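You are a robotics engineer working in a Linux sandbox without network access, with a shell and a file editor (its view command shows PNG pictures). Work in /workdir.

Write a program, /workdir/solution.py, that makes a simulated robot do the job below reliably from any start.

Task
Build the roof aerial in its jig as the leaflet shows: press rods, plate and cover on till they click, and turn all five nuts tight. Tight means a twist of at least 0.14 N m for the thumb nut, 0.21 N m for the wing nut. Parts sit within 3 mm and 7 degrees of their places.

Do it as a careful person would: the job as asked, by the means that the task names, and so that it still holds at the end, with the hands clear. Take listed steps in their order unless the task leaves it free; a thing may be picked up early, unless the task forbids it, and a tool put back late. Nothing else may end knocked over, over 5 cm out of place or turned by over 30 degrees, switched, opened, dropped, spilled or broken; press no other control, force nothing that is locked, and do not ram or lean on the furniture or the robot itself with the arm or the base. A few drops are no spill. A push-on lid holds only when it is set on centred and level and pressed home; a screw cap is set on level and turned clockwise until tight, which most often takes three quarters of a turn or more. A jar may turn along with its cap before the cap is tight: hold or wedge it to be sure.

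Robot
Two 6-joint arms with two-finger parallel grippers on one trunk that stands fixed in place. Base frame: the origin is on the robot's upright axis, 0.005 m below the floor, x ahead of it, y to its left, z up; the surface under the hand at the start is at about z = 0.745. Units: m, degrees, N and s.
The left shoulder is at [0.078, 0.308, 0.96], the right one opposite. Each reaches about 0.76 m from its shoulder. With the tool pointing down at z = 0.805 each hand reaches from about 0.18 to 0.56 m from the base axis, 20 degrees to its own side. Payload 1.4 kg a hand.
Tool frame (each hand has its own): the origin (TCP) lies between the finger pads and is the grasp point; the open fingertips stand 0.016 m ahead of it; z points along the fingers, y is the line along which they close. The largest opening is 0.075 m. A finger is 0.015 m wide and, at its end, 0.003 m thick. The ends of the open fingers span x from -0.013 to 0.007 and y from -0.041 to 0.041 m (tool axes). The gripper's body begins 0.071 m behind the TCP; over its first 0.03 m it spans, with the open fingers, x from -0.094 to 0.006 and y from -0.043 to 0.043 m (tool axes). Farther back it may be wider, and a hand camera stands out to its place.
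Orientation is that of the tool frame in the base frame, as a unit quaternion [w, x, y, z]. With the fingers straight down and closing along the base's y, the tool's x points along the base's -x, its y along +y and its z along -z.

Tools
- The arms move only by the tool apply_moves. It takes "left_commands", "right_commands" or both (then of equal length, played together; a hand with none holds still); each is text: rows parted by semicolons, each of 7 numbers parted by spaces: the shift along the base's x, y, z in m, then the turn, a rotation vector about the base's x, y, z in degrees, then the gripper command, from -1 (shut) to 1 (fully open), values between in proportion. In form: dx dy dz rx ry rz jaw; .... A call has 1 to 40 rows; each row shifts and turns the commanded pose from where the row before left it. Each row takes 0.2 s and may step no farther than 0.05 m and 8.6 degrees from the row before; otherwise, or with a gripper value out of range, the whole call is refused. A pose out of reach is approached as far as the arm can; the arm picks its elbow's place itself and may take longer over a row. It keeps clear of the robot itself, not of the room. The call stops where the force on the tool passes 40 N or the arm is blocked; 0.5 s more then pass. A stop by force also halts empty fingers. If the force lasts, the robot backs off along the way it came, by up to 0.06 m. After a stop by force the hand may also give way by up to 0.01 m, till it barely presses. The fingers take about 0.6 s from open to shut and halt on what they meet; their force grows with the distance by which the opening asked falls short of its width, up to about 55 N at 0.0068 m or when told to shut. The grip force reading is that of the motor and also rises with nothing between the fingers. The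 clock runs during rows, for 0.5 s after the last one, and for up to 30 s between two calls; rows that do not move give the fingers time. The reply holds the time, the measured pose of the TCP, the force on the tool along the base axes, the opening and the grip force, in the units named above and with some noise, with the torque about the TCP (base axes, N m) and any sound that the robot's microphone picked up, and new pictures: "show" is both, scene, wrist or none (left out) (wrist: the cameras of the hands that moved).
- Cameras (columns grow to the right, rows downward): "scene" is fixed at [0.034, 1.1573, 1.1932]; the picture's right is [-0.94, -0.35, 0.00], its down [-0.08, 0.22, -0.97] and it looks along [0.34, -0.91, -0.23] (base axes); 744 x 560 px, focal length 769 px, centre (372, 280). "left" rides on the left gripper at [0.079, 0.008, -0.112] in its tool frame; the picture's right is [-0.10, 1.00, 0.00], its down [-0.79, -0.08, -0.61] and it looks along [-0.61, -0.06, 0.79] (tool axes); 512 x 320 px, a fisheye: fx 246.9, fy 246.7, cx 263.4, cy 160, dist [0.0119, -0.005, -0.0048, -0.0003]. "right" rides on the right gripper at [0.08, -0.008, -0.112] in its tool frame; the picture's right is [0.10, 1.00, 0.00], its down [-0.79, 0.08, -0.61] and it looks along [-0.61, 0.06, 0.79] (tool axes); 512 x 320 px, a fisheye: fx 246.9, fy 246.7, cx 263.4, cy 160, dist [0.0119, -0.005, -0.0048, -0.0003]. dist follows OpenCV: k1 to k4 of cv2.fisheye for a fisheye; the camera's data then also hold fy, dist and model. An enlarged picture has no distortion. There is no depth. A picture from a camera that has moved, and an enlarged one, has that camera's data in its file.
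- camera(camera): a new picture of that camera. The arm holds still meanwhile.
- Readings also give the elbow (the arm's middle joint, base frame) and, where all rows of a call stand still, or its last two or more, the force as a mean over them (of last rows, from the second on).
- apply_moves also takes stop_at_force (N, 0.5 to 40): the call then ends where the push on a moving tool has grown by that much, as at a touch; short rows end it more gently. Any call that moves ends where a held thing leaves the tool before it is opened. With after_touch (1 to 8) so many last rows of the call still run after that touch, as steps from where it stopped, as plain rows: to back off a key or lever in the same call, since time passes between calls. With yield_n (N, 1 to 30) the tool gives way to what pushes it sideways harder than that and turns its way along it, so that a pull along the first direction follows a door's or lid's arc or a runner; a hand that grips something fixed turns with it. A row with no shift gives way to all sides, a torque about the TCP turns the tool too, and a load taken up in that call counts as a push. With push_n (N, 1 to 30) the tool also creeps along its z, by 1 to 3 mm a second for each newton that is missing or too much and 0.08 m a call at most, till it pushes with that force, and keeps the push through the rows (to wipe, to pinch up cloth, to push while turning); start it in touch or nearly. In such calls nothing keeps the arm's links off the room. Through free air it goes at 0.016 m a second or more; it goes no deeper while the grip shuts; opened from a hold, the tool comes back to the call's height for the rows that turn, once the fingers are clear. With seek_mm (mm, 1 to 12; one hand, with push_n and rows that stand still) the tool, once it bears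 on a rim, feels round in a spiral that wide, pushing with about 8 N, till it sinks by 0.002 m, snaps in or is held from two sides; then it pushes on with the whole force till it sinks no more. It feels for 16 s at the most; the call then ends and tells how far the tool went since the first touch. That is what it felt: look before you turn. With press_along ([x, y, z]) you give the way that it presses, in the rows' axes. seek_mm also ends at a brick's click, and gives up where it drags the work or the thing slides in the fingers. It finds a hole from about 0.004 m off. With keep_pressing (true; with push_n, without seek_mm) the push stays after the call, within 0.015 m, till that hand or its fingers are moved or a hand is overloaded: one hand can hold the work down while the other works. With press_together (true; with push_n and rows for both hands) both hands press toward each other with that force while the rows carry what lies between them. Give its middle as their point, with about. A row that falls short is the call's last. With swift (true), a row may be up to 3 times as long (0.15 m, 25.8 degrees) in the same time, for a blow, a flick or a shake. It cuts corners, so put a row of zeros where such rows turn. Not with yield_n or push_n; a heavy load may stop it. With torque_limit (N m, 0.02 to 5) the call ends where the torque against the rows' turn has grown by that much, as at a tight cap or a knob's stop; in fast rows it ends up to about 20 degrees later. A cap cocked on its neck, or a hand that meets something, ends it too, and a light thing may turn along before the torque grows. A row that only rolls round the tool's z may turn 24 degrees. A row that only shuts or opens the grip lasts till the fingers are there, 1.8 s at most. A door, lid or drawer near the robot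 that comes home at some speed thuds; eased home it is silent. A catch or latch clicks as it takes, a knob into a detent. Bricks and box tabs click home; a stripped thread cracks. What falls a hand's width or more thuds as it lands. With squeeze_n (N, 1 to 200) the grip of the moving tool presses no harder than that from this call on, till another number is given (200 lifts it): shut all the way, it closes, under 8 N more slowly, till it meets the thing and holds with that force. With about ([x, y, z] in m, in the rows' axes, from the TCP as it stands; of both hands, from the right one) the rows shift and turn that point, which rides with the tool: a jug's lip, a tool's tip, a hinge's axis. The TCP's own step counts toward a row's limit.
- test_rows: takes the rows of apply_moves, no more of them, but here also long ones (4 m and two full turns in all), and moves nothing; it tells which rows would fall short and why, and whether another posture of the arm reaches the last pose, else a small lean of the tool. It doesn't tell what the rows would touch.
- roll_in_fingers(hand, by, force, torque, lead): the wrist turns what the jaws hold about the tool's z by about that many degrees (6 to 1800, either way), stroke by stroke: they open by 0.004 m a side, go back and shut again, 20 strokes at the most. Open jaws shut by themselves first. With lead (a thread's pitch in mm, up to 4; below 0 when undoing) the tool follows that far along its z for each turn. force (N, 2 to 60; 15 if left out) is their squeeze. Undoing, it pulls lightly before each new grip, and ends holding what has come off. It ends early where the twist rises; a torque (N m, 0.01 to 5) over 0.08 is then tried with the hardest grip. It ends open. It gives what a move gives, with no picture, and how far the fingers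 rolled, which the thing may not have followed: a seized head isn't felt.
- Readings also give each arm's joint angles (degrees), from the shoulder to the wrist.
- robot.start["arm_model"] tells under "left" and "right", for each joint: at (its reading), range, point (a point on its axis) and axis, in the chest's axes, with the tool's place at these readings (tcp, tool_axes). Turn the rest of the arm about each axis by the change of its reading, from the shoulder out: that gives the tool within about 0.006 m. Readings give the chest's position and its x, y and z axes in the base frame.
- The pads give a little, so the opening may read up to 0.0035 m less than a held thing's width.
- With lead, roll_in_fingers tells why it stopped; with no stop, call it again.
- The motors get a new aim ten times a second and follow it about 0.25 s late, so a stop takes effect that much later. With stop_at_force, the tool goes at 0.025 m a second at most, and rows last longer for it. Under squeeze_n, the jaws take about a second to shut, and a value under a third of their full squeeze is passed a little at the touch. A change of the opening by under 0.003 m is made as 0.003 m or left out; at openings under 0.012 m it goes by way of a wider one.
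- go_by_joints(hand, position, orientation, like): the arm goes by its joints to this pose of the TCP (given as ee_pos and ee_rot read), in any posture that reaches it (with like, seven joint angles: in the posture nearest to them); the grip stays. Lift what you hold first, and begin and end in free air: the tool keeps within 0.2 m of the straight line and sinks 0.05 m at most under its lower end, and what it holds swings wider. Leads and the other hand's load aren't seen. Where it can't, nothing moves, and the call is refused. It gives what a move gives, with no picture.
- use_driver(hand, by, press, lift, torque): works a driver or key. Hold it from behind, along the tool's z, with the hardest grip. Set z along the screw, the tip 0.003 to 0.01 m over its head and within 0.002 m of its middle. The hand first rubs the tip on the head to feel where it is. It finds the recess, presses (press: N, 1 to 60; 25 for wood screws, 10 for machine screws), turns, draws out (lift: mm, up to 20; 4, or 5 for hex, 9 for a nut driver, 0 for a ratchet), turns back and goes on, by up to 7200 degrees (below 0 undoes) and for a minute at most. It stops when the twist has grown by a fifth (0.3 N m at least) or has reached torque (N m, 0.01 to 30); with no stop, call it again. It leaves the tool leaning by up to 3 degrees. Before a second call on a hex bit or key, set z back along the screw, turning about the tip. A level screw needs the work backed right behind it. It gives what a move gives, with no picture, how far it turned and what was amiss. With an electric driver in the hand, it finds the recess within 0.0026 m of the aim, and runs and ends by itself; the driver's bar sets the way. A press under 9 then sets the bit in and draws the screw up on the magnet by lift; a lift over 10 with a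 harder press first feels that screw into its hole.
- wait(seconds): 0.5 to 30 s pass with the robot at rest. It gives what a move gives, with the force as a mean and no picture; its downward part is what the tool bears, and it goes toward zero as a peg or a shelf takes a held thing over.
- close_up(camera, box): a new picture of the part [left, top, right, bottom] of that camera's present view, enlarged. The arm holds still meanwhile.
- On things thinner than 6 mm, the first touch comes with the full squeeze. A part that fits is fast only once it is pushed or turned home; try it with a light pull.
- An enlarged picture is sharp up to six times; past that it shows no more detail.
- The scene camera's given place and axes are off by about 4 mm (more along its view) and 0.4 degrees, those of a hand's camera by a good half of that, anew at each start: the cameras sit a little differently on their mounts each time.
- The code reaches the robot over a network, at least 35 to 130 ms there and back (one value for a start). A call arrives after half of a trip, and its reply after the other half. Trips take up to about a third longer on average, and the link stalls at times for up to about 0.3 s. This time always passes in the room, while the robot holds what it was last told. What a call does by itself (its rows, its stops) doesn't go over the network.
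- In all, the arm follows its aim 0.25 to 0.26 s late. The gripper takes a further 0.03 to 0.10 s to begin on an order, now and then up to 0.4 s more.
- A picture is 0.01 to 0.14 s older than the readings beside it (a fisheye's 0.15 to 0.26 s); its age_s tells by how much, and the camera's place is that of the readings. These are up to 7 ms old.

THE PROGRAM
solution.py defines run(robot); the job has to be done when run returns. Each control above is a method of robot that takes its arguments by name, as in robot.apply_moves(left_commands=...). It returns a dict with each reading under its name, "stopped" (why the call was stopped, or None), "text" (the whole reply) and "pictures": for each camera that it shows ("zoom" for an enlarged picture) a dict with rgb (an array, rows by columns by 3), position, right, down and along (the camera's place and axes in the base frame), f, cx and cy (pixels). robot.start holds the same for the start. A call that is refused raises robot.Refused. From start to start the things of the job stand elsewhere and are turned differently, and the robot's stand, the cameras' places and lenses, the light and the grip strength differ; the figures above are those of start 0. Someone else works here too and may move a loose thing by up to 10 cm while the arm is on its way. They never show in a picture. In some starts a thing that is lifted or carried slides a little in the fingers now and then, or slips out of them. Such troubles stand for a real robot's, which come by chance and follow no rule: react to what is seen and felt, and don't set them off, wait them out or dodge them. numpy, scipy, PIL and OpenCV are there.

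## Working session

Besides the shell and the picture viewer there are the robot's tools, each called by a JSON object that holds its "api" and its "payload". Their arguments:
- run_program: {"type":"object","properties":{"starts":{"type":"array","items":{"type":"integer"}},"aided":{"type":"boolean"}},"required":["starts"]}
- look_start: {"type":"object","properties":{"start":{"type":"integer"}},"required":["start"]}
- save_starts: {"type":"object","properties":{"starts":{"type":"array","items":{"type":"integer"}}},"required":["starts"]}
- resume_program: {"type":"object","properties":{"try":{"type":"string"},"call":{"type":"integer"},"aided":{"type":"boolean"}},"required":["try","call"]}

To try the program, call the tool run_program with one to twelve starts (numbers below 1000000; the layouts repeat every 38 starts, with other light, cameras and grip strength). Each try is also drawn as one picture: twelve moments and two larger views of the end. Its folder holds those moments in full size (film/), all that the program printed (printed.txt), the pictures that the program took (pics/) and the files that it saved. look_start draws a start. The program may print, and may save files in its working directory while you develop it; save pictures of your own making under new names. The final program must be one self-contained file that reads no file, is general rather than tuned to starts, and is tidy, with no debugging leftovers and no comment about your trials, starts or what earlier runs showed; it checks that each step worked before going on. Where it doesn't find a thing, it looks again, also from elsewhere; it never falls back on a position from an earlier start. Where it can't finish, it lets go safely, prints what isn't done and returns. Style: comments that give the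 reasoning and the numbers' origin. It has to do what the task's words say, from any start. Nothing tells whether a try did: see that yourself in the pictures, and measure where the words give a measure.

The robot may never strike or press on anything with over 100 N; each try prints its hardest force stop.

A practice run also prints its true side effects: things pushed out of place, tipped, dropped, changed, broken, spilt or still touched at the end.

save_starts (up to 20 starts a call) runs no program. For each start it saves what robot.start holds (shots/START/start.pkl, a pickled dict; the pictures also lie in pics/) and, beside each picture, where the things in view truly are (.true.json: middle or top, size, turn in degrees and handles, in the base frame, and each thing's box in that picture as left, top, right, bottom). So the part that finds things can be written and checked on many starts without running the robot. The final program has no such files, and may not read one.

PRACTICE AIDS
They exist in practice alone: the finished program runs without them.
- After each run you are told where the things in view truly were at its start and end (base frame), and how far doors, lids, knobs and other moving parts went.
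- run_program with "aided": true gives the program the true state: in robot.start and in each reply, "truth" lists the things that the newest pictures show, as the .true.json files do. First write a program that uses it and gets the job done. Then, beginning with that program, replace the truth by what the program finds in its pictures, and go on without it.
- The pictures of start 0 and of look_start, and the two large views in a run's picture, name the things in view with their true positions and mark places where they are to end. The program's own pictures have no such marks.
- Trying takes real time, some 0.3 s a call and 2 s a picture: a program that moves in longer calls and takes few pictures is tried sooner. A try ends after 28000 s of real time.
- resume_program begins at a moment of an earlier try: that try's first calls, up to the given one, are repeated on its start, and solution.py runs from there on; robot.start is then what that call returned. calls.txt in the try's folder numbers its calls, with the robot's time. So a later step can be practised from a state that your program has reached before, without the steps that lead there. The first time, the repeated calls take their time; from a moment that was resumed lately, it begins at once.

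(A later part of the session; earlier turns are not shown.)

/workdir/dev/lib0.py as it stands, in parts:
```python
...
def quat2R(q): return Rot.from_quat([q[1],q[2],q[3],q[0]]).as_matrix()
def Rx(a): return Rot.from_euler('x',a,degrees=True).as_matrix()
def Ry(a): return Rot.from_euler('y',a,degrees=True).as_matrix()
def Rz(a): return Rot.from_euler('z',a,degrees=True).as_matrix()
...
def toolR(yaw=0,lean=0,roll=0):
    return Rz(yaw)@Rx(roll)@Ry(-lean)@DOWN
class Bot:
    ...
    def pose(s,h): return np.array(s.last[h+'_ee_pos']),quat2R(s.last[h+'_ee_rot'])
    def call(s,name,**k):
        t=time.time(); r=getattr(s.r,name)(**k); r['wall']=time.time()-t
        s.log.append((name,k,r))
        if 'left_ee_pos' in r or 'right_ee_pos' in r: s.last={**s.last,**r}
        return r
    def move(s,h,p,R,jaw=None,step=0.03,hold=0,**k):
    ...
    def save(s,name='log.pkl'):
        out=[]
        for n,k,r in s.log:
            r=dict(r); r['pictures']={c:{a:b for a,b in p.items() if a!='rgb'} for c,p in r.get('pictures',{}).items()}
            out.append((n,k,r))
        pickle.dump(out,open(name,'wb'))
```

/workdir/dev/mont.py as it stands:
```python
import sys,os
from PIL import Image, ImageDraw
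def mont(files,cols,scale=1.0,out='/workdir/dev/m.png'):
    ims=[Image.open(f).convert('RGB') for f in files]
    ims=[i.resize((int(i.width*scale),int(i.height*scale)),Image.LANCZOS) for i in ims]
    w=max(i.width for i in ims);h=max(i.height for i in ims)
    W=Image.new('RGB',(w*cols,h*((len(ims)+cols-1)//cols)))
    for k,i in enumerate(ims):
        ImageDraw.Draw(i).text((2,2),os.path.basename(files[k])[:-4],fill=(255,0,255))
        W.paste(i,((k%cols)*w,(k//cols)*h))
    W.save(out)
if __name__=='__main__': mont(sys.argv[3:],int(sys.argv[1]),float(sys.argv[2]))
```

View /workdir/dev/m.png

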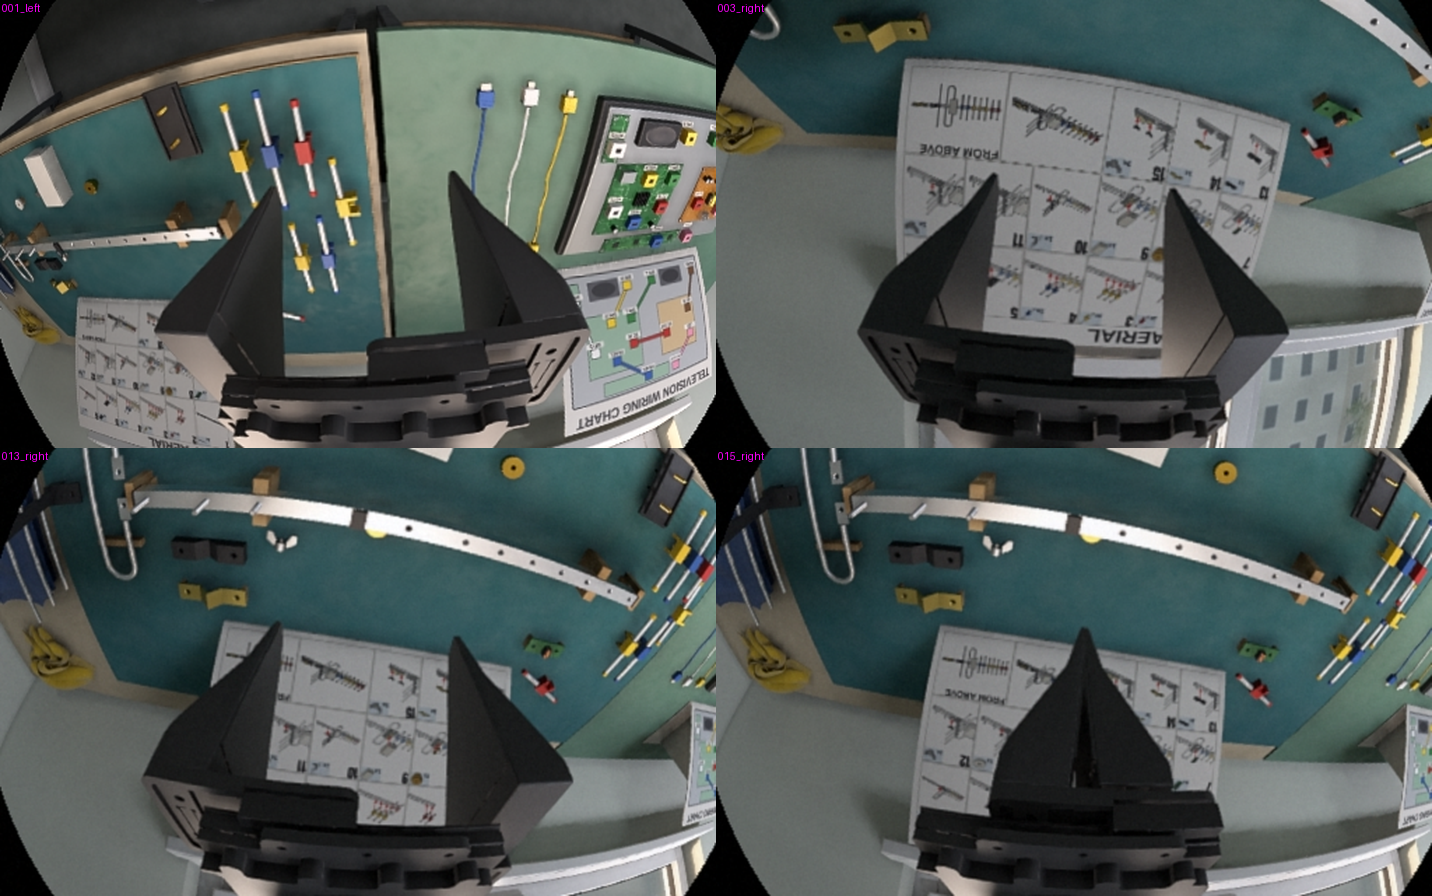

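View /workdir/dev/a.png

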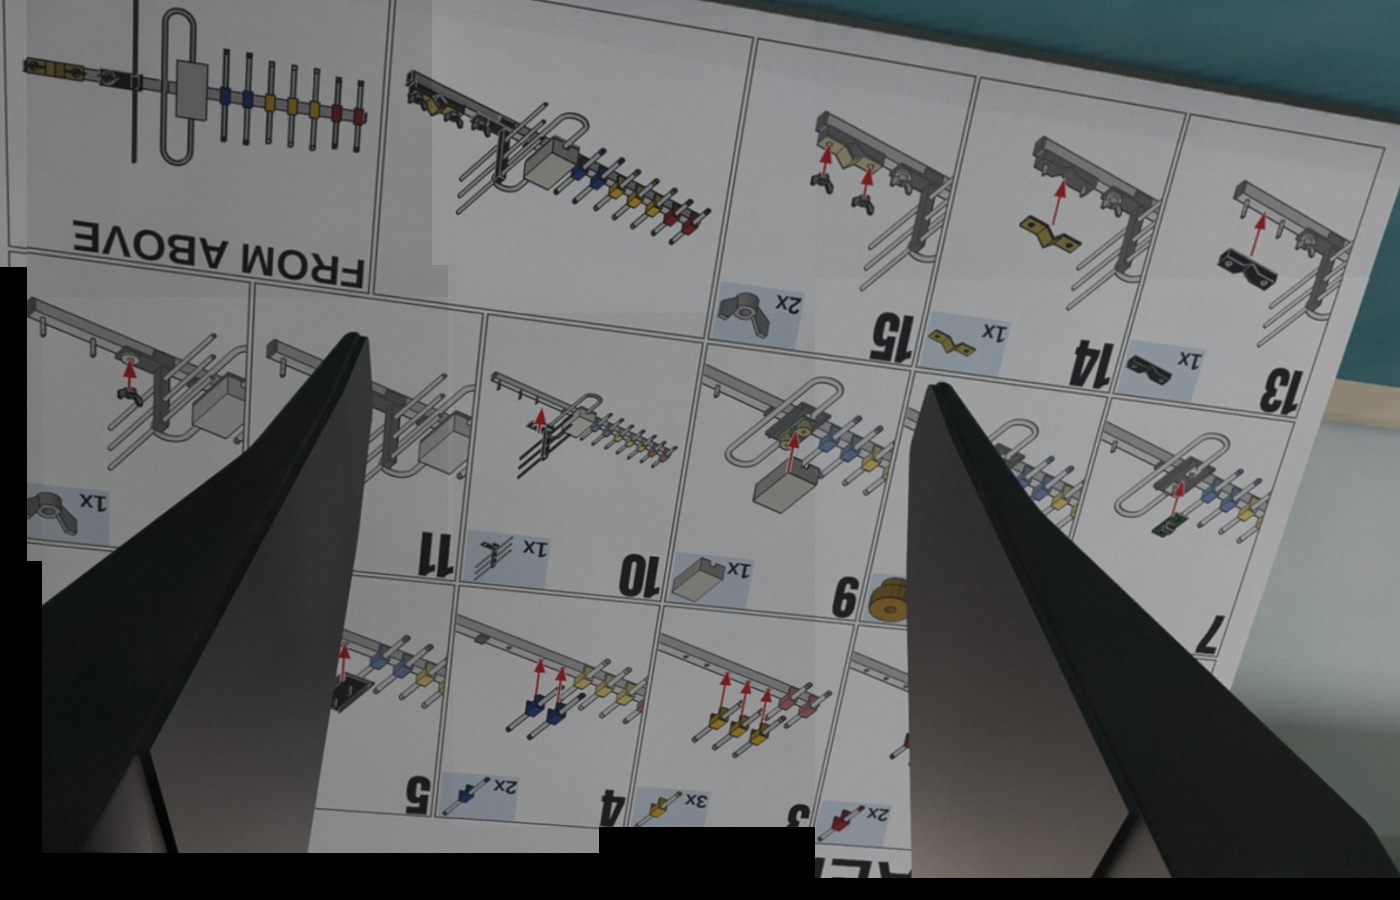

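```bash
cd /workdir && cat >> dev/lib0.py <<'EOF'

SHOULDER={'left':np.array([0.06,0.3,0.96]),'right':np.array([0.06,-0.3,0.96])}
SIGN={'left':np.array([-1,1,1,1,1,1]),'right':np.array([1,1,1,1,-1,-1])}
L0,L1,L2,L3,L4,L5=0.02,0.264,np.hypot(.245,.06),0.074,0.166,0.0445
A2=np.degrees(np.arctan2(.06,.245))
def jread(r,h):
    a=np.array(r[h+'_joint angles'])[[0,1,3,4,5,6]]-[0,0,0,0,90,0]
    return a*SIGN[h]
def fk(h,q,frames=False):
    R1=Rz(q[0]); p1=SHOULDER[h]; p2=p1+R1@[L0,0,0]
    R2=R1@Ry(q[1]); p3=p2+R2@[0,0,L1]
    R3=R2@Ry(q[2]); p4=p3+R3@[-.06,0,.245]
    R4=R3@Ry(q[3]); p5=p4+R4@[0,0,L3]
    R5=R4@Rx(-q[4]); R6=R5@Rz(-q[5]); p=p5+R6@[L5,0,L4]
    if frames: return p,R6,[p1,p2,p3,p4,p5,p5],[R1[:,2],R2[:,1],R3[:,1],R4[:,1],-R5[:,0],-R6[:,2]]
    return p,R6
def ik(h,p,R):
    w=p-R@[L5,0,L4]-SHOULDER[h]
    q0=np.degrees(np.arctan2(w[1],w[0]))
    a,b,c=Rot.from_matrix(Ry(-135)@Rz(-q0)@R).as_euler('YXZ',degrees=True); a+=135
    r=np.hypot(w[0],w[1])-L0-L3*np.sin(np.radians(a)); z=w[2]-L3*np.cos(np.radians(a))
    ce=(r*r+z*z-L1*L1-L2*L2)/(2*L1*L2)
    if abs(ce)>1: return None
    e=np.arccos(ce); q1=np.degrees(np.arctan2(r,z)-np.arctan2(L2*np.sin(e),L1+L2*np.cos(e)))
    q2=np.degrees(e)+A2
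    return np.array([q0,q1,q2,a-q1-q2,-b,-c])
EOF
cat > dev/t1.py <<'EOF'
from lib0 import *
np.set_printoptions(suppress=True,linewidth=200)
L=pickle.load(open('../runs/003_start0/log.pkl','rb'))
print(L[3][2].keys(), L[4][2].keys()); print(L[13][2].get('truth'))
for n,k,r in L:
    if 'cmd' in r:
        h,p,R=r['cmd']; q=jread(r,h); pf,Rf=fk(h,q)
        print(((pf-r[h+'_ee_pos'])*1000).round(1),Rot.from_matrix(Rf@quat2R(r[h+'_ee_rot']).T).as_rotvec(degrees=True).round(1),ik(h,p,R).round(2),q,(q-ik(h,p,R)).round(2))
EOF
cd dev; python3 t1.py
```

```text
dict_keys(['stopped', 'text', 'taken', 'truth', 'pictures', 'wall']) dict_keys(['stopped', 'text', '3.62 times; it has an f, cx and cy of its own', 'truth', 'pictures', 'wall'])
[{'name': 'dipole loop', 'centre': [0.465, -0.477, 0.773], 'size': [0.06, 0.262, 0.011], 'yaw': -94.0, 'tilt': 0, 'foot_top_z': [0.767, 0.778]}, {'name': 'balun board', 'centre': [0.637, 0.095, 0.774], 'size': [0.024, 0.062, 0.014], 'yaw': -4.0, 'tilt': 0, 'foot_top_z': [0.767, 0.781]}, {'name': 'reflector grid', 'centre': [0.459, -0.556, 0.815], 'size': [0.07, 0.27, 0.112], 'yaw': 86.0, 'tilt': 0, 'foot_top_z': [0.759, 0.871]}, {'name': 'nylon washer', 'centre': [0.397, -0.285, 0.769], 'size': [0.023, 0.022, 0.004], 'yaw': -94.0, 'tilt': 0, 'foot_top_z': [0.767, 0.771]}, {'name': 'mast saddle', 'centre': [0.553, -0.355, 0.764], 'size': [0.092, 0.024, 0.014], 'yaw': -94.0, 'tilt': 0, 'foot_top_z': [0.757, 0.771]}, {'name': 'mast strap', 'centre': [0.615, -0.359, 0.775], 'size': [0.092, 0.024, 0.018], 'yaw': -94.0, 'tilt': 0, 'foot_top_z': [0.767, 0.784]}, {'name': 'short director rod', 'centre': [0.429, 0.285, 0.77], 'size': [0.016, 0.12, 0.026], 'yaw': -94.0, 'tilt': 0, 'foot_top_z': [0.757, 0.783]}, {'name': 'short director rod', 'centre': [0.72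, 0.142, 0.765], 'size': [0.016, 0.12, 0.026], 'yaw': -36.0, 'tilt': 90, 'foot_top_z': [0.757, 0.773]}, {'name': 'medium director rod', 'centre': [0.424, 0.209, 0.77], 'size': [0.016, 0.136, 0.026], 'yaw': -94.0, 'tilt': 0, 'foot_top_z': [0.757, 0.783]}, {'name': 'medium director rod', 'centre': [0.596, 0.236, 0.77], 'size': [0.016, 0.136, 0.026], 'yaw': -94.0, 'tilt': 0, 'foot_top_z': [0.757, 0.783]}, {'name': 'medium director rod', 'centre': [0.518, 0.317, 0.765], 'size': [0.016, 0.136, 0.026], 'yaw': -93.0, 'tilt': 90, 'foot_top_z': [0.757, 0.773]}, {'name': 'long director rod', 'centre': [0.427, 0.247, 0.77], 'size': [0.016, 0.152, 0.026], 'yaw': -94.0, 'tilt': 0, 'foot_top_z': [0.757, 0.783]}, {'name': 'long director rod', 'centre': [0.599, 0.274, 0.77], 'size': [0.016, 0.152, 0.026], 'yaw': -94.0, 'tilt': 0, 'foot_top_z': [0.757, 0.783]}, {'name': 'terminal plate', 'centre': [0.363, 0.14, 0.774], 'size': [0.05, 0.092, 0.034], 'yaw': -92.0, 'tilt': 0, 'foot_top_z': [0.757, 0.791]}, {'name': 'thumb nut', 'centre': [0.505, -0.167, 0.765], 'size': [0.022, 0.021, 0.016], 'yaw': -77.0, 'tilt': 0, 'foot_top_z': [0.757, 0.773]}, {'name': 'thumb nut', 'centre': [0.413, -0.052, 0.765], 'size': [0.022, 0.021, 0.016], 'yaw': -108.0, 'tilt': 0, 'foot_top_z': [0.757, 0.773]}]
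[-0.5 -0.1  0.3] [-0.1  0.   0.1] [ 8.5  14.74 83.4  81.86 -0.   -8.5 ] [ 8.7 14.5 84.  81.3  0.1 -8.7] [ 0.2  -0.24  0.6  -0.56  0.1  -0.2 ]
[-0.8  0.3 -0.4] [ 0.1 -0.   0. ] [ 17.3   27.92  87.22  26.16 -11.02 -13.42] [ 17.1  26.7  88.5  26.6 -10.7 -14.1] [-0.2  -1.22  1.28  0.44  0.32 -0.68]
[-0.6  0.1  0.1] [0.  0.1 0. ] [ 17.8   34.59  53.8   82.08  -3.04 -17.54] [ 17.4  33.9  54.6  81.6  -3.4 -17.2] [-0.4  -0.69  0.8  -0.48 -0.36  0.34]
[-0.9  0.1 -0.2] [-0.1  0.  -0. ] [ 17.8   34.59  53.8   82.08  -3.04 -17.54] [ 17.5  34.2  54.1  82.   -3.5 -17.2] [-0.3  -0.39  0.3  -0.08 -0.46  0.34]
[-0.9  0.1 -0.2] [-0.1  0.  -0. ] [ 17.8   34.59  53.8   82.08  -3.04 -17.54] [ 17.5  34.2  54.1  82.   -3.5 -17.2] [-0.3  -0.39  0.3  -0.08 -0.46  0.34]
[-0.9  0.1 -0.2] [-0.1  0.  -0. ] [ 17.8   34.59  53.8   82.08  -3.04 -17.54] [ 17.5  34.2  54.1  82.   -3.5 -17.2] [-0.3  -0.39  0.3  -0.08 -0.46  0.34]
[-0.9  0.  -0. ] [-0.1  0.1 -0. ] [ 17.92  34.69  53.63  82.15  -3.06 -17.67] [ 17.5  34.3  54.1  82.   -3.5 -17.2] [-0.42 -0.39  0.47 -0.15 -0.44  0.47]
[-0.5  0.   0.3] [-0.1  0.  -0.1] [ 18.05  34.8   53.46  82.22  -3.08 -17.8 ] [ 17.6  34.3  54.   82.   -3.5 -17.4] [-0.45 -0.5   0.54 -0.22 -0.42  0.4 ]
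[-0.6  0.1  0.6] [-0.1  0.1 -0.1] [ 18.18  34.9   53.29  82.29  -3.11 -17.92] [ 17.8  34.3  53.8  82.   -3.5 -17.6] [-0.38 -0.6   0.51 -0.29 -0.39  0.32]
[-0.7  0.1  0.1] [-0.1  0.  -0. ] [ 18.31  35.01  53.12  82.37  -3.13 -18.05] [ 18.   34.4  53.8  82.   -3.5 -17.7] [-0.31 -0.61  0.68 -0.37 -0.37  0.35]
[-0.8  0.   0. ] [-0.1  0.  -0. ] [ 18.44  35.12  52.95  82.44  -3.15 -18.17] [ 18.2  34.7  53.3  82.2  -3.5 -17.9] [-0.24 -0.42  0.35 -0.24 -0.35  0.27]
[-0.5 -0.3  0.4] [-0.   0.1 -0. ] [ 18.56  35.22  52.77  82.51  -3.17 -18.3 ] [ 18.2  34.7  53.2  82.2  -3.5 -17.9] [-0.36 -0.52  0.43 -0.31 -0.33  0.4 ]
[-0.4 -0.3  0.2] [ 0.  -0.1 -0. ] [ 18.69  35.33  52.59  82.59  -3.19 -18.42] [ 18.4  34.8  53.   82.3  -3.5 -18.1] [-0.29 -0.53  0.41 -0.29 -0.31  0.32]
[-0.6 -0.2  0.4] [ 0.   0.1 -0. ] [ 18.56  35.22  52.77  82.51  -3.17 -18.3 ] [ 18.4  34.8  52.9  82.4  -3.5 -18.1] [-0.16 -0.42  0.13 -0.11 -0.33  0.2 ]
[-0.5 -0.2 -0.1] [-0.  0. -0.] [ 18.44  35.12  52.95  82.44  -3.15 -18.17] [ 18.4  34.9  52.9  82.4  -3.5 -18.1] [-0.04 -0.22 -0.05 -0.04 -0.35  0.07]
[-0.5 -0.5 -0.1] [-0.   0.  -0.1] [ 18.31  35.01  53.12  82.37  -3.13 -18.05] [ 18.3  34.9  52.9  82.4  -3.5 -18.1] [-0.01 -0.11 -0.22  0.03 -0.37 -0.05]
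[-0.6 -0.3  0.5] [-0.   0.1  0. ] [ 18.18  34.9   53.29  82.29  -3.11 -17.92] [ 18.2  34.8  52.9  82.4  -3.5 -18. ] [ 0.02 -0.1  -0.39  0.11 -0.39 -0.08]
[-0.8  0.1  0.5] [-0.   0.1  0.1] [ 18.05  34.8   53.46  82.22  -3.08 -17.8 ] [ 18.2  34.8  52.9  82.4  -3.5 -18. ] [ 0.15  0.   -0.56  0.18 -0.42 -0.2 ]
[-0.8 -0.3  0.5] [-0.  0.  0.] [ 17.92  34.69  53.63  82.15  -3.06 -17.67] [ 18.1  34.8  53.2  82.4  -3.5 -18. ] [ 0.18  0.11 -0.43  0.25 -0.44 -0.33]
[-0.7 -0.6  0.6] [-0.   0.  -0.1] [ 17.8   34.59  53.8   82.08  -3.04 -17.54] [ 18.   34.8  53.2  82.4  -3.5 -17.9] [ 0.2   0.21 -0.6   0.32 -0.46 -0.36]
[-0.4 -0.4  0.2] [-0.  -0.  -0.1] [ 17.8   34.42  54.55  81.5   -3.04 -17.54] [ 18.   34.8  54.5  81.8  -3.5 -17.9] [ 0.2   0.38 -0.05  0.3  -0.46 -0.36]
[-0.8  0.1 -0.1] [0.  0.1 0.1] [ 17.8   34.25  55.29  80.93  -3.04 -17.54] [ 18.1  34.8  55.3  81.2  -3.5 -17.9] [ 0.3   0.55  0.01  0.27 -0.46 -0.36]
[-0.6  0.3  0.1] [0.  0.1 0.1] [ 17.8   34.1   56.01  80.37  -3.04 -17.54] [ 18.1  34.8  55.7  80.8  -3.5 -17.9] [ 0.3   0.7  -0.31  0.43 -0.46 -0.36]
[-0.3 -0.  -0. ] [0.  0.1 0.1] [ 17.8   33.95  56.71  79.81  -3.04 -17.54] [ 18.1  34.8  56.1  80.4  -3.5 -17.9] [ 0.3   0.85 -0.61  0.59 -0.46 -0.36]
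[-0.7  0.1  0. ] [-0.1  0.   0.2] [ 17.8   33.81  57.4   79.26  -3.04 -17.54] [ 18.1  34.8  56.6  80.   -3.5 -17.9] [ 0.3   0.99 -0.8   0.74 -0.46 -0.36]
[-0.3  0.4  0.7] [-0.  -0.2  0.2] [ 17.8   33.67  58.08  78.72  -3.04 -17.54] [ 18.1  34.7  57.2  79.3  -3.5 -17.9] [ 0.3   1.03 -0.88  0.58 -0.46 -0.36]
[-0.7  0.1  0.2] [-0.1 -0.1  0. ] [ 17.8   33.55  58.74  78.18  -3.04 -17.54] [ 18.1  34.7  57.8  78.9  -3.5 -17.9] [ 0.3   1.15 -0.94  0.72 -0.46 -0.36]
[-1.1 -0.  -0.4] [-0.2  0.1  0. ] [ 17.8   33.67  58.08  78.72  -3.04 -17.54] [ 18.1  34.8  57.8  79.   -3.5 -17.9] [ 0.3   1.13 -0.28  0.28 -0.46 -0.36]
[-0.7  0.2 -0.1] [-0.1 -0.  -0.1] [ 17.8   33.81  57.4   79.26  -3.04 -17.54] [ 18.1  34.8  57.7  79.2  -3.5 -17.9] [ 0.3   0.99  0.3  -0.06 -0.46 -0.36]
[-0.6  0.2 -0.1] [-0.1 -0.  -0.1] [ 17.8   33.95  56.71  79.81  -3.04 -17.54] [ 18.1  34.8  57.3  79.6  -3.5 -17.9] [ 0.3   0.85  0.59 -0.21 -0.46 -0.36]
[-0.8  0.1 -0.2] [-0.1  0.1  0. ] [ 17.8   34.1   56.01  80.37  -3.04 -17.54] [ 18.1  34.8  56.3  80.2  -3.5 -17.9] [ 0.3   0.7   0.29 -0.17 -0.46 -0.36]
[-0.6  0.1  0.1] [-0.1  0.1  0. ] [ 17.8   34.25  55.29  80.93  -3.04 -17.54] [ 18.1  34.8  55.9  80.6  -3.5 -17.9] [ 0.3   0.55  0.61 -0.33 -0.46 -0.36]
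[-0.7  0.1  0.5] [-0.1  0.   0. ] [ 17.8   34.42  54.55  81.5   -3.04 -17.54] [ 18.1  34.8  54.7  81.5  -3.5 -17.9] [ 0.3   0.38  0.15 -0.   -0.46 -0.36]
[-0.5 -0.5 -0.1] [-0.1  0.  -0.1] [ 17.8   34.59  53.8   82.08  -3.04 -17.54] [ 18.   34.8  54.4  81.8  -3.5 -17.9] [ 0.2   0.21  0.6  -0.28 -0.46 -0.36]
```

```bash
cd /workdir && cat > dev/t2.py <<'EOF'
from lib0 import *
import lib0
np.set_printoptions(suppress=True,linewidth=200,precision=5)
A=[]
for s in range(20):
    st=pickle.load(open(f'../shots/{s}/start.pkl','rb'))
    for h in('left','right'):
        m=st['arm_model'][h]; P=np.array(m['point']); ax=np.array(m['axis']); T=np.array(m['tool_axes']).T
        q=(np.array(m['at'])[[0,1,3,4,5,6]]-[0,0,0,0,90,0])*SIGN[h]
        R1=Rz(q[0]);R2=R1@Ry(q[1]);R3=R2@Ry(q[2]);R4=R3@Ry(q[3]);R5=R4@Rx(-q[4]);R6=R5@Rz(-q[5])
        pic=st['pictures'][h]; Rt=quat2R(st[h+'_ee_rot'])
        A.append(np.r_[P[0],R1.T@(P[1]-P[0]),R2.T@(P[3]-P[1]),R3.T@(P[4]-P[3]),R4.T@(P[5]-P[4]),R5.T@(P[6]-P[5]),R6.T@(m['tcp']-P[6]),Rot.from_matrix(R6.T@T).as_rotvec(),R6.T@(pic['position']-st[h+'_ee_pos']),R6.T@pic['right'],R6.T@pic['down'],R6.T@pic['along']])
A=np.array(A)
print(np.c_[A[0::2].mean(0).reshape(-1,3),A[1::2].mean(0).reshape(-1,3),A[0::2].std(0).reshape(-1,3)])
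EOF
cd dev; python3 t2.py
```

```text
[[ 0.06     0.3     -0.0409   0.06    -0.3     -0.0409   0.       0.       0.     ]
 [ 0.01999 -0.00001  0.0409   0.02     0.00003  0.0409   0.00003  0.00002  0.     ]
 [ 0.00002 -0.00002  0.264    0.00001 -0.00001  0.264    0.00005  0.00003  0.00003]
 [-0.06     0.00001  0.245   -0.06    -0.       0.24499  0.00004  0.00004  0.00003]
 [-0.0395   0.       0.074   -0.0395  -0.00003  0.074    0.00003  0.00004  0.00004]
 [ 0.03951 -0.       0.03529  0.0395  -0.00001  0.0353   0.00004  0.00004  0.00004]
 [ 0.04399  0.       0.13102  0.04401 -0.00001  0.13099  0.00004  0.00004  0.00003]
 [ 0.       0.00002  0.      -0.00001  0.       0.00002  0.00006  0.00006  0.00007]
 [ 0.08044  0.00836 -0.1115   0.07865 -0.00827 -0.11297  0.00017  0.00011  0.00016]
 [-0.09732  0.99525  0.00007  0.09769  0.99521  0.00004  0.0009   0.00009  0.00103]
 [-0.7871  -0.07693 -0.61197 -0.78707  0.07728 -0.61204  0.00051  0.00096  0.00064]
 [-0.60907 -0.05964  0.79087 -0.6091   0.05977  0.79085  0.00064  0.00096  0.0005 ]]
```

```bash
cd /workdir && sed -i 's/0.074,0.166,0.0445/0.074,0.1663,0.044/' dev/lib0.py && cat >> dev/lib0.py <<'EOF'
LO=np.array([-140,-85,5,-86,-86,-115]);HI=np.array([140,115,160,86,86,115])
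CAMP={'left':np.array([0.08044,0.00836,-0.1115]),'right':np.array([0.07865,-0.00827,-0.11297])}
def _o(m): u,s,v=np.linalg.svd(np.array(m).T); return u@v
CAMR={'left':_o([[-.0975,.99523,0],[-.7871,-.0771,-.612],[-.6091,-.0597,.79086]]),'right':_o([[.0975,.99523,0],[-.7871,.0771,-.612],[-.6091,.0597,.79086]])}
KD=[0.0119,-0.005,-0.0048,-0.0003]
def fish(v):
    r=np.hypot(v[0],v[1])+1e-12; t=np.arctan2(r,v[2]); td=t*(1+sum(k*t**(2*i+2) for i,k in enumerate(KD)))
    return np.array([263.4+246.9*td*v[0]/r,160+246.7*td*v[1]/r])
def ok(h,p,R):
    q=ik(h,p,R); return q is not None and (q>LO).all() and (q<HI).all()
def zoom(b,h,P,size):
    p,R=b.pose(h); u=fish((R@CAMR[h]).T@(np.array(P)-p-R@CAMP[h]))
    u=np.clip(u,size/2,np.array([512,320])-size/2)
    return b.call('close_up',camera=h,box=[int(u[0]-size/2),int(u[1]-size/2),int(u[0]+size/2),int(u[1]+size/2)])
def viewpose(h,P,d,yaw,lean,roll=0,up=18):
    R=toolR(yaw,lean,roll); v=R@CAMR[h]@[0,-np.sin(np.radians(up)),np.cos(np.radians(up))]
    return np.array(P)-v*d-R@CAMP[h],R
def jigframe(truth):
    g=lambda n:[t for t in truth if t['name']==n][0]
    bal,dip=g('balun board'),g('dipole loop')
    d=np.array(bal['centre'])-np.array(dip['centre'])
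    R=Rz(np.degrees(np.arctan2(d[1],d[0])-np.arctan2(0.582,0.137)))
    o=np.array(dip['centre'])-R@np.array([-0.003,-0.342,0]); o[2]=bal['foot_top_z'][0]-.01
    return o,R
EOF
cat > solution.py <<'EOF'
import sys; sys.path.insert(0,'/workdir/dev')
from lib0 import *
def run(robot):
    sys.stdout=open('out.txt','w',buffering=1)
    b=Bot(robot); o,RJ=jigframe(robot.start['truth']); rng=np.random.default_rng(int(o[0]*1e4))
    for h,sg in(('left',1),('right',-1)): b.move(h,[0.26,0.47*sg,0.98],toolR(20*sg,0))
    for h,sg in(('left',1),('right',-1)):
        poses=[]
        while len(poses)<30:
            P=o+RJ@[rng.uniform(-.12,.15),sg*rng.uniform(-.05,.4),0]
            p,R=viewpose(h,P,rng.uniform(.24,.36),rng.uniform(-70,70),rng.uniform(-25,35),rng.uniform(-20,20))
            pj=RJ.T@(p-o)
            if ok(h,p,R) and pj[2]>(0.15 if pj[1]<-.3 else 0.10) and pj[0]<0.15 and p[0]>0.22 and p[1]*sg>-.1: poses.append((p,R,P))
        while poses:
            i=np.argmin([np.linalg.norm(p-b.cmd[h][0])+0.1*Rot.from_matrix(R@b.cmd[h][1].T).magnitude() for p,R,P in poses]); p,R,P=poses.pop(i)
            b.move(h,p,R,hold=2,show='wrist')
            b.call('close_up',camera=h,box=[100,0,280,180]); b.call('close_up',camera=h,box=[246,0,426,180])
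        b.move(h,[0.26,0.47*sg,0.98],toolR(20*sg,0))
    b.save()
EOF
```

```text
(no output)
```

{"api": "run_program", "payload": {"starts": [5,10], "aided": true}}

```text
start 5: the program ran to its end; ended at 155 s after 184 calls; force stops 0; side effects: none; picture: runs/004_start5/film.png
truly, at the start (base frame, m): dipole loop middle [0.355, -0.446, 0.762], turned -95.0 degrees; balun board middle [0.542, 0.122, 0.763], turned -5.0 degrees; reflector grid middle [0.348, -0.525, 0.804], turned 85.0 degrees; nylon washer middle [0.292, -0.252, 0.758], turned -95.0 degrees; mast saddle middle [0.446, -0.327, 0.753], turned -95.0 degrees; mast strap middle [0.508, -0.332, 0.765], turned -95.0 degrees; short director rod middle [0.338, 0.317, 0.759], turned -95.0 degrees; short director rod middle [0.501, 0.226, 0.759], turned -95.0 degrees; medium director rod middle [0.332, 0.241, 0.759], turned -95.0 degrees; medium director rod middle [0.504, 0.263, 0.759], turned -95.0 degrees; medium director rod middle [0.342, 0.355, 0.759], turned -95.0 degrees; long director rod middle [0.335, 0.279, 0.759], turned -95.0 degrees; long director rod middle [0.62, 0.191, 0.754], turned -29.0 degrees; terminal plate middle [0.297, 0.17, 0.763], turned -145.0 degrees; thumb nut middle [0.447, -0.121, 0.754], turned -59.0 degrees; thumb nut middle [0.533, 0.029, 0.754], turned -148.0 degrees
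truly, at the end (base frame, m): dipole loop middle [0.355, -0.446, 0.762], turned -95.0 degrees; balun board middle [0.542, 0.122, 0.763], turned -5.0 degrees; reflector grid middle [0.348, -0.525, 0.804], turned 85.0 degrees; nylon washer middle [0.292, -0.252, 0.758], turned -95.0 degrees; mast saddle middle [0.446, -0.327, 0.753], turned -95.0 degrees; mast strap middle [0.508, -0.332, 0.765], turned -95.0 degrees; short director rod middle [0.338, 0.317, 0.759], turned -95.0 degrees; medium director rod middle [0.332, 0.241, 0.759], turned -95.0 degrees; medium director rod middle [0.504, 0.263, 0.759], turned -95.0 degrees; medium director rod middle [0.342, 0.355, 0.759], turned -95.0 degrees; long director rod middle [0.335, 0.279, 0.759], turned -95.0 degrees; long director rod middle [0.62, 0.191, 0.754], turned -29.0 degrees; terminal plate middle [0.297, 0.17, 0.763], turned -145.0 degrees; thumb nut middle [0.447, -0.121, 0.754], turned -59.0 degrees; thumb nut middle [0.533, 0.029, 0.754], turned -148.0 degrees; terminal cover middle [0.278, -0.034, 0.761], turned -58.0 degrees

start 10: the program ran to its end; ended at 141 s after 184 calls; force stops 0; side effects: none; picture: runs/004_start10/film.png
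truly, at the start (base frame, m): dipole loop middle [0.436, -0.426, 0.775], turned -87.0 degrees; balun board middle [0.535, 0.163, 0.776], turned 3.0 degrees; reflector grid middle [0.44, -0.505, 0.817], turned 93.0 degrees; nylon washer middle [0.344, -0.244, 0.771], turned -87.0 degrees; mast saddle middle [0.636, -0.374, 0.766], turned -107.0 degrees; mast strap middle [0.57, -0.291, 0.778], turned -87.0 degrees; short director rod middle [0.305, 0.325, 0.772], turned -87.0 degrees; short director rod middle [0.479, 0.26, 0.772], turned -87.0 degrees; medium director rod middle [0.309, 0.249, 0.772], turned -87.0 degrees; medium director rod middle [0.477, 0.298, 0.772], turned -87.0 degrees; medium director rod middle [0.254, 0.413, 0.758], turned 66.0 degrees; long director rod middle [0.307, 0.287, 0.772], turned -87.0 degrees; long director rod middle [0.457, 0.419, 0.761], turned 93.0 degrees; terminal plate middle [0.29, 0.13, 0.776], turned 51.0 degrees; thumb nut middle [0.356, -0.072, 0.767], turned 95.0 degrees; thumb nut middle [0.318, -0.086, 0.767], turned -138.0 degrees
truly, at the end (base frame, m): dipole loop middle [0.436, -0.426, 0.775], turned -87.0 degrees; balun board middle [0.535, 0.163, 0.776], turned 3.0 degrees; reflector grid middle [0.44, -0.505, 0.817], turned 93.0 degrees; nylon washer middle [0.344, -0.244, 0.771], turned -87.0 degrees; mast saddle middle [0.636, -0.374, 0.766], turned -107.0 degrees; mast strap middle [0.57, -0.291, 0.778], turned -87.0 degrees; short director rod middle [0.305, 0.325, 0.772], turned -87.0 degrees; short director rod middle [0.479, 0.26, 0.772], turned -87.0 degrees; medium director rod middle [0.309, 0.249, 0.772], turned -87.0 degrees; medium director rod middle [0.477, 0.298, 0.772], turned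 -87.0 degrees; medium director rod middle [0.254, 0.413, 0.758], turned 66.0 degrees; long director rod middle [0.307, 0.287, 0.772], turned -87.0 degrees; long director rod middle [0.457, 0.419, 0.761], turned 93.0 degrees; terminal plate middle [0.29, 0.13, 0.776], turned 51.0 degrees; thumb nut middle [0.356, -0.072, 0.767], turned 95.0 degrees; thumb nut middle [0.318, -0.086, 0.767], turned -138.0 degrees
```

```bash
cd /workdir; ls runs; d=$(ls -d runs/* | tail -1); tail -5 $d/out.txt; grep -v None runs/00[45]*/out.txt; python3 dev/mont.py 5 0.7 $(ls $d/pics/*zoom.png | sed -n '1~8p')
```

```text
002_start0
003_start0
004_start10
004_start5
172 right t 141.9 wall 1.8 err [-29.1 -70.6   7.4] [ 20.8  14.  -23.6] F [1.4, 0.1, -0.5] [0.02, 0.0, -0.04] gap 0.0749 0.0 None
175 right t 146.8 wall 3.4 err [-27.  -67.7  10.6] [  8.1 -15.  -29. ] F [0.9, 0.4, 1.1] [0.0, 0.0, 0.03] gap 0.0749 0.0 None
178 right t 149.1 wall 1.8 err [-24.8 -68.3  12.8] [  3.8  -3.9 -33.5] F [0.5, -0.3, 1.0] [-0.02, -0.03, 0.03] gap 0.0749 0.1 None
181 right t 152.4 wall 2.3 err [-33.3 -64.2   9.9] [  7.2 -24.8 -21.6] F [-1.7, 0.6, -0.6] [0.02, 0.02, 0.03] gap 0.0749 0.0 None
184 right t 154.6 wall 1.3 err [-32.  -66.   11.6] [  5.7  -9.4 -32.1] F [0.2, 2.4, -0.8] [-0.05, 0.03, -0.04] gap 0.0749 0.0 None
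```

View /workdir/dev/m.png

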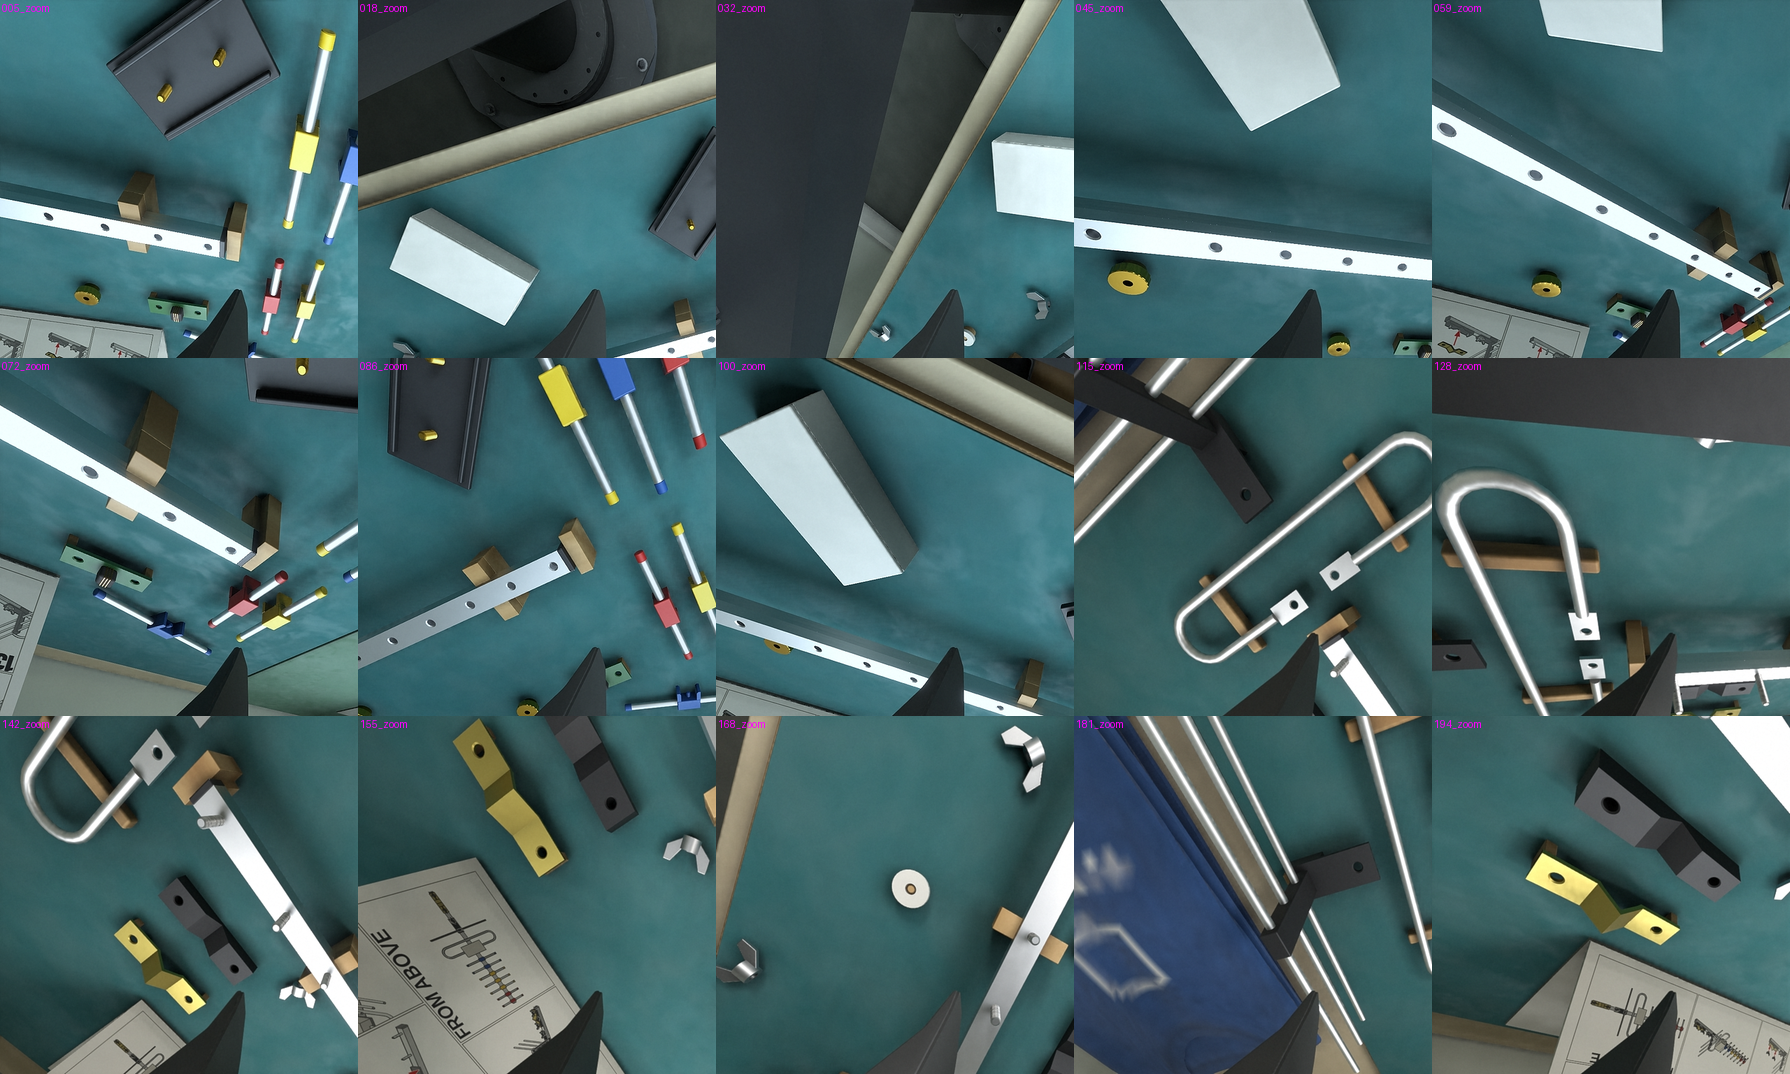

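```bash
cd /workdir && for d in runs/004*; do cut -c1-85 $d/out.txt | awk 'NR%3==0' | head -22; done
cat > dev/sfm1.py <<'EOF'
from lib0 import *
import cv2,json,glob,sys
def load(run):
    L=pickle.load(open(run+'/log.pkl','rb'))
    fs=sorted(glob.glob(run+'/pics/*_zoom.png')); k=0; V=[]
    for i,(n,a,r) in enumerate(L):
        if 'left_ee_pos' in r: last=r; li=i
        if n=='close_up':
            V.append(dict(file=fs[k],h=a['camera'],cam=r['pictures']['zoom'],read=last,pose=li)); k+=1
    return L,V
if __name__=='__main__':
    L,V=load(sys.argv[1])
    sift=cv2.SIFT_create(contrastThreshold=0.004,edgeThreshold=8)
    for v in V[:30:3]:
        im=cv2.imread(v['file'],0); im=cv2.GaussianBlur(im,(0,0),1.0); kp,de=sift.detectAndCompute(im,None); print(len(kp),np.percentile([k.size for k in kp],[10,50,90]))
EOF
cd dev; python3 sfm1.py ../runs/004_start5
```

```text
3 left t 8.5 wall 2.2 err [-3.6  2.1  1.1] [ 0.2 -0.1 -0.3] F [-1.1, 0.6, 0.2] [0.01,
12 left t 14.2 wall 1.7 err [-2.3  0.2 -5.4] [-0.3  1.   0.7] F [0.9, -0.5, 0.2] [-0.
21 left t 19.4 wall 1.4 err [-1.8  1.5  3.5] [-0.6  0.3 -0.3] F [-0.6, 2.7, -0.1] [-0
30 left t 25.5 wall 1.7 err [-0.2  1.8  1.5] [-0.4 -0.1 -0.3] F [-0.2, 1.3, -0.5] [0.
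39 left t 31.4 wall 1.8 err [-3.1 -0.2  4.8] [ 0.4 -0.3  0.3] F [-2.4, 0.5, 0.4] [0.0
48 left t 39.2 wall 1.8 err [-1.6 -1.7 -6.6] [0.4 0.5 0.1] F [0.6, -0.6, 1.1] [-0.02,
57 left t 45.1 wall 1.7 err [ 4.  -4.4  0.1] [-0.6 -0.2 -0.1] F [1.8, -1.0, 1.0] [0.0
66 left t 50.6 wall 1.7 err [-1.5 -1.4  2.9] [-0.3 -0.4  0.6] F [-1.5, 1.0, -0.3] [0.
75 left t 57.0 wall 2.0 err [ 0.  -1.6  0.4] [-0.1 -0.2 -0.9] F [-1.4, 0.6, -0.5] [0.
84 left t 63.9 wall 1.9 err [ 1.3 -0.3  0.5] [0.2 0.5 0.9] F [1.2, 0.0, 0.3] [-0.02, 
93 left t 71.0 wall 1.5 err [ 1.5 -2.7  2.6] [ 0.1 -0.3 -0.9] F [-1.9, -2.3, -0.7] [0
100 right t 76.6 wall 1.5 err [-2.  -2.6  2.5] [-0.6  0.  -0.6] F [-1.4, 0.2, -0.3] [
109 right t 83.6 wall 1.9 err [-2.  -1.6  2.8] [-0.3 -0.4 -0.8] F [-1.1, 0.0, -0.3] [
118 right t 89.3 wall 1.5 err [ 2.7 -1.1 -0.2] [ 0.4  0.  -0.6] F [1.8, -0.6, 0.3] [0
127 right t 96.4 wall 1.8 err [-2.6 -1.2  0.5] [0.2 0.2 0.3] F [-0.7, -0.8, -0.7] [-0
136 right t 102.7 wall 1.8 err [-0.3  0.2  2.8] [-0.3 -0.6 -0.2] F [-1.5, -0.2, 0.6] 
145 right t 108.6 wall 1.5 err [ 2.9 -0.4 -1.2] [-0.4  0.4 -0.5] F [1.2, 0.2, 0.0] [0
154 right t 114.5 wall 1.4 err [-2.8  2.7  1.1] [ 0.6 -0.1 -0.3] F [-3.0, -1.3, -0.2]
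163 right t 120.7 wall 1.5 err [-0.8 -2.4  6.3] [ 0.4 -0.3 -0.7] F [-2.9, 1.8, -0.1] 
172 right t 129.2 wall 1.8 err [ 0.7  0.1 -1.9] [-0.1  0.9 -0.5] F [1.6, 1.5, -0.4] [
181 right t 137.5 wall 2.4 err [-1.4 -3.7 -3.8] [-0.1  0.5 -0.8] F [-0.5, -1.5, -0.7]
3 left t 8.6 wall 2.3 err [ 0.9 -0.1  4. ] [-0.5 -0.4 -0. ] F [-0.4, 1.0, 0.5] [0.01,
12 left t 14.5 wall 1.7 err [-5.   0.9  0.6] [ 0.3 -0.2  0.2] F [-2.3, 0.5, -0.1] [-0
21 left t 19.9 wall 1.4 err [-3.5 -0.   1.8] [ 0.1 -0.6  0.4] F [-1.6, 1.8, -1.0] [0.
30 left t 26.7 wall 1.8 err [-2.9 -0.8 -2.9] [0.5 0.9 0.1] F [1.2, -1.4, 0.1] [0.01, 
39 left t 33.8 wall 1.8 err [0.3 3.1 3.4] [ 0.1 -0.5 -0.1] F [-1.0, 2.0, 0.2] [0.0, -
48 left t 40.6 wall 1.8 err [-4.6 -2.  -0.1] [0.2 0.9 0.1] F [1.3, -1.2, 0.3] [-0.03,
57 left t 47.3 wall 2.0 err [-1.5  0.1  2.9] [ 0.2 -0.9  0. ] F [-2.6, 0.6, -0.5] [0.
66 left t 55.2 wall 2.8 err [-2.3  1.3  1.8] [ 0.  -0.8  0.5] F [-1.9, 0.9, 0.3] [0.0
75 left t 62.6 wall 2.1 err [-2.2  1.5  2.7] [-0.3 -0.5 -0.3] F [-2.7, 0.9, -1.0] [0.
84 left t 69.4 wall 1.9 err [ 0.3 -1.4 -3.4] [-0.1  0.3  0.4] F [1.7, 0.6, 0.4] [0.0,
93 left t 80.8 wall 2.6 err [-2.7 -1.9 -2.9] [-0.6  0.6  0.2] F [0.7, -0.1, -0.6] [-0
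100 right t 88.9 wall 2.0 err [-1.3 -1.4  0.6] [ 0.6 -0.2  0.1] F [-0.8, -0.5, -0.2] 
109 right t 95.0 wall 1.6 err [-0.2 -0.5 -0.1] [-0.5 -0.1  0.6] F [-0.9, 0.8, 0.3] [-
118 right t 100.7 wall 1.7 err [ 0.4 -0.9 -1.2] [ 0.6 -0.1  0. ] F [-2.8, -2.0, -1.8]
127 right t 108.0 wall 2.2 err [  5.3 -13.5  22.4] [-5.6 12.  -5.2] F [-1.9, 0.3, -1.
136 right t 113.2 wall 1.2 err [ -3.7 -68.4  36.2] [  3.9   0.6 -16.9] F [-3.9, -3.2,
145 right t 122.1 wall 1.8 err [ -8.8 -71.9  35.1] [  1.8  -3.6 -17.1] F [-2.4, -0.2,
154 right t 128.3 wall 1.8 err [ -6.5 -71.2  37.9] [  7.4   1.7 -16.1] F [-3.2, 1.0, 
163 right t 135.0 wall 2.0 err [ -2.3 -58.6  23.6] [ 16.4   7.7 -19.4] F [0.3, 0.0, 0
172 right t 141.9 wall 1.8 err [-29.1 -70.6   7.4] [ 20.8  14.  -23.6] F [1.4, 0.1, -
181 right t 152.4 wall 2.3 err [-33.3 -64.2   9.9] [  7.2 -24.8 -21.6] F [-1.7, 0.6, 
787 [ 2.08898997  3.88822436 10.02640896]
730 [2.11825316 3.79410088 9.3158884 ]
394 [2.02823253 3.13499534 9.93304415]
626 [ 2.0421381  3.8829726 10.1472311]
282 [ 1.96149862  3.50530899 15.08206491]
654 [2.14798329 4.17836547 9.96441669]
420 [ 1.98828529  3.34361851 12.56190948]
487 [ 2.07403979  3.38223124 11.48970394]
223 [ 2.48235722  4.67304659 14.8628027 ]
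356 [ 1.91885811  3.10273302 13.64452505]
```

```bash
cd /workdir/dev && cat > sfm2.py <<'EOF'
from sfm1 import *
from scipy.optimize import least_squares
from scipy.sparse import lil_matrix
np.set_printoptions(suppress=True,linewidth=200,precision=2)
def camRt(c):
    u,s,vt=np.linalg.svd(np.array([c['right'],c['down'],c['along']]).T); return u@vt,np.array(c['position'])
def Kof(c): return np.array([[c['f'],0,c['cx']-.5],[0,c['f'],c['cy']-.5],[0,0,1]])
S=0.0005
def ortho(v,R,t,z):
    im=cv2.imread(v['file']).astype(np.float32)
    H=Kof(v['cam'])@R.T@np.array([[0,S,0.1-t[0]],[S,0,-.7-t[1]],[0,0,z-t[2]]])
    W=(2600,1400)
    sm=cv2.GaussianBlur(im,(0,0),1.0)
    o=cv2.warpPerspective(sm,H,W,flags=cv2.WARP_INVERSE_MAP|cv2.INTER_LINEAR)
    m=cv2.warpPerspective(np.ones((512,512),np.uint8),H,W,flags=cv2.WARP_INVERSE_MAP|cv2.INTER_NEAREST)
    yy,xx=np.ogrid[:W[1],:W[0]]
    m[(yy*S+.1-t[0])**2+(xx*S-.7-t[1])**2>(2.2*(t[2]-z))**2]=0
    m[H[2,0]*xx+H[2,1]*yy+H[2,2]<0]=0
    return o,m,H
if __name__=='__main__':
    run=sys.argv[1]; L,V=load(run); o,RJ=jigframe(L[0][2]['truth'])
    out=[]
    for v in [V[0],V[1],V[12],V[70],V[80],V[100]]:
        R,t=camRt(v['cam']); im,m,H=ortho(v,R,t,o[2])
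        mat=((im[...,2]<0.8*im[...,1])&(im[...,0]>0.8*im[...,1])&(im[...,0]<1.3*im[...,1])&(m>0)).astype(np.uint8)
        mat=cv2.erode(mat,np.ones((15,15))).astype(np.float32)
        g=np.log(im.sum(2)+1)
        bp=cv2.GaussianBlur(g*mat,(0,0),2)/(cv2.GaussianBlur(mat,(0,0),2)+1e-6)-cv2.GaussianBlur(g*mat,(0,0),12)/(cv2.GaussianBlur(mat,(0,0),12)+1e-6)
        x,y,w,h=cv2.boundingRect(m); cx,cy=x+w//2,max(300,y+h//2)
        out.append(np.clip(128+bp*mat*2500,0,255)[cy-300:cy+300,cx-300:cx+300])
    cv2.imwrite('a.png',np.vstack([np.hstack(out[:3]),np.hstack(out[3:])]))
EOF
python3 sfm2.py ../runs/004_start10
```

```text
[ WARN:0@2.134] global loadsave.cpp:1063 imwrite_ Unsupported depth image for selected encoder is fallbacked to CV_8U.
```

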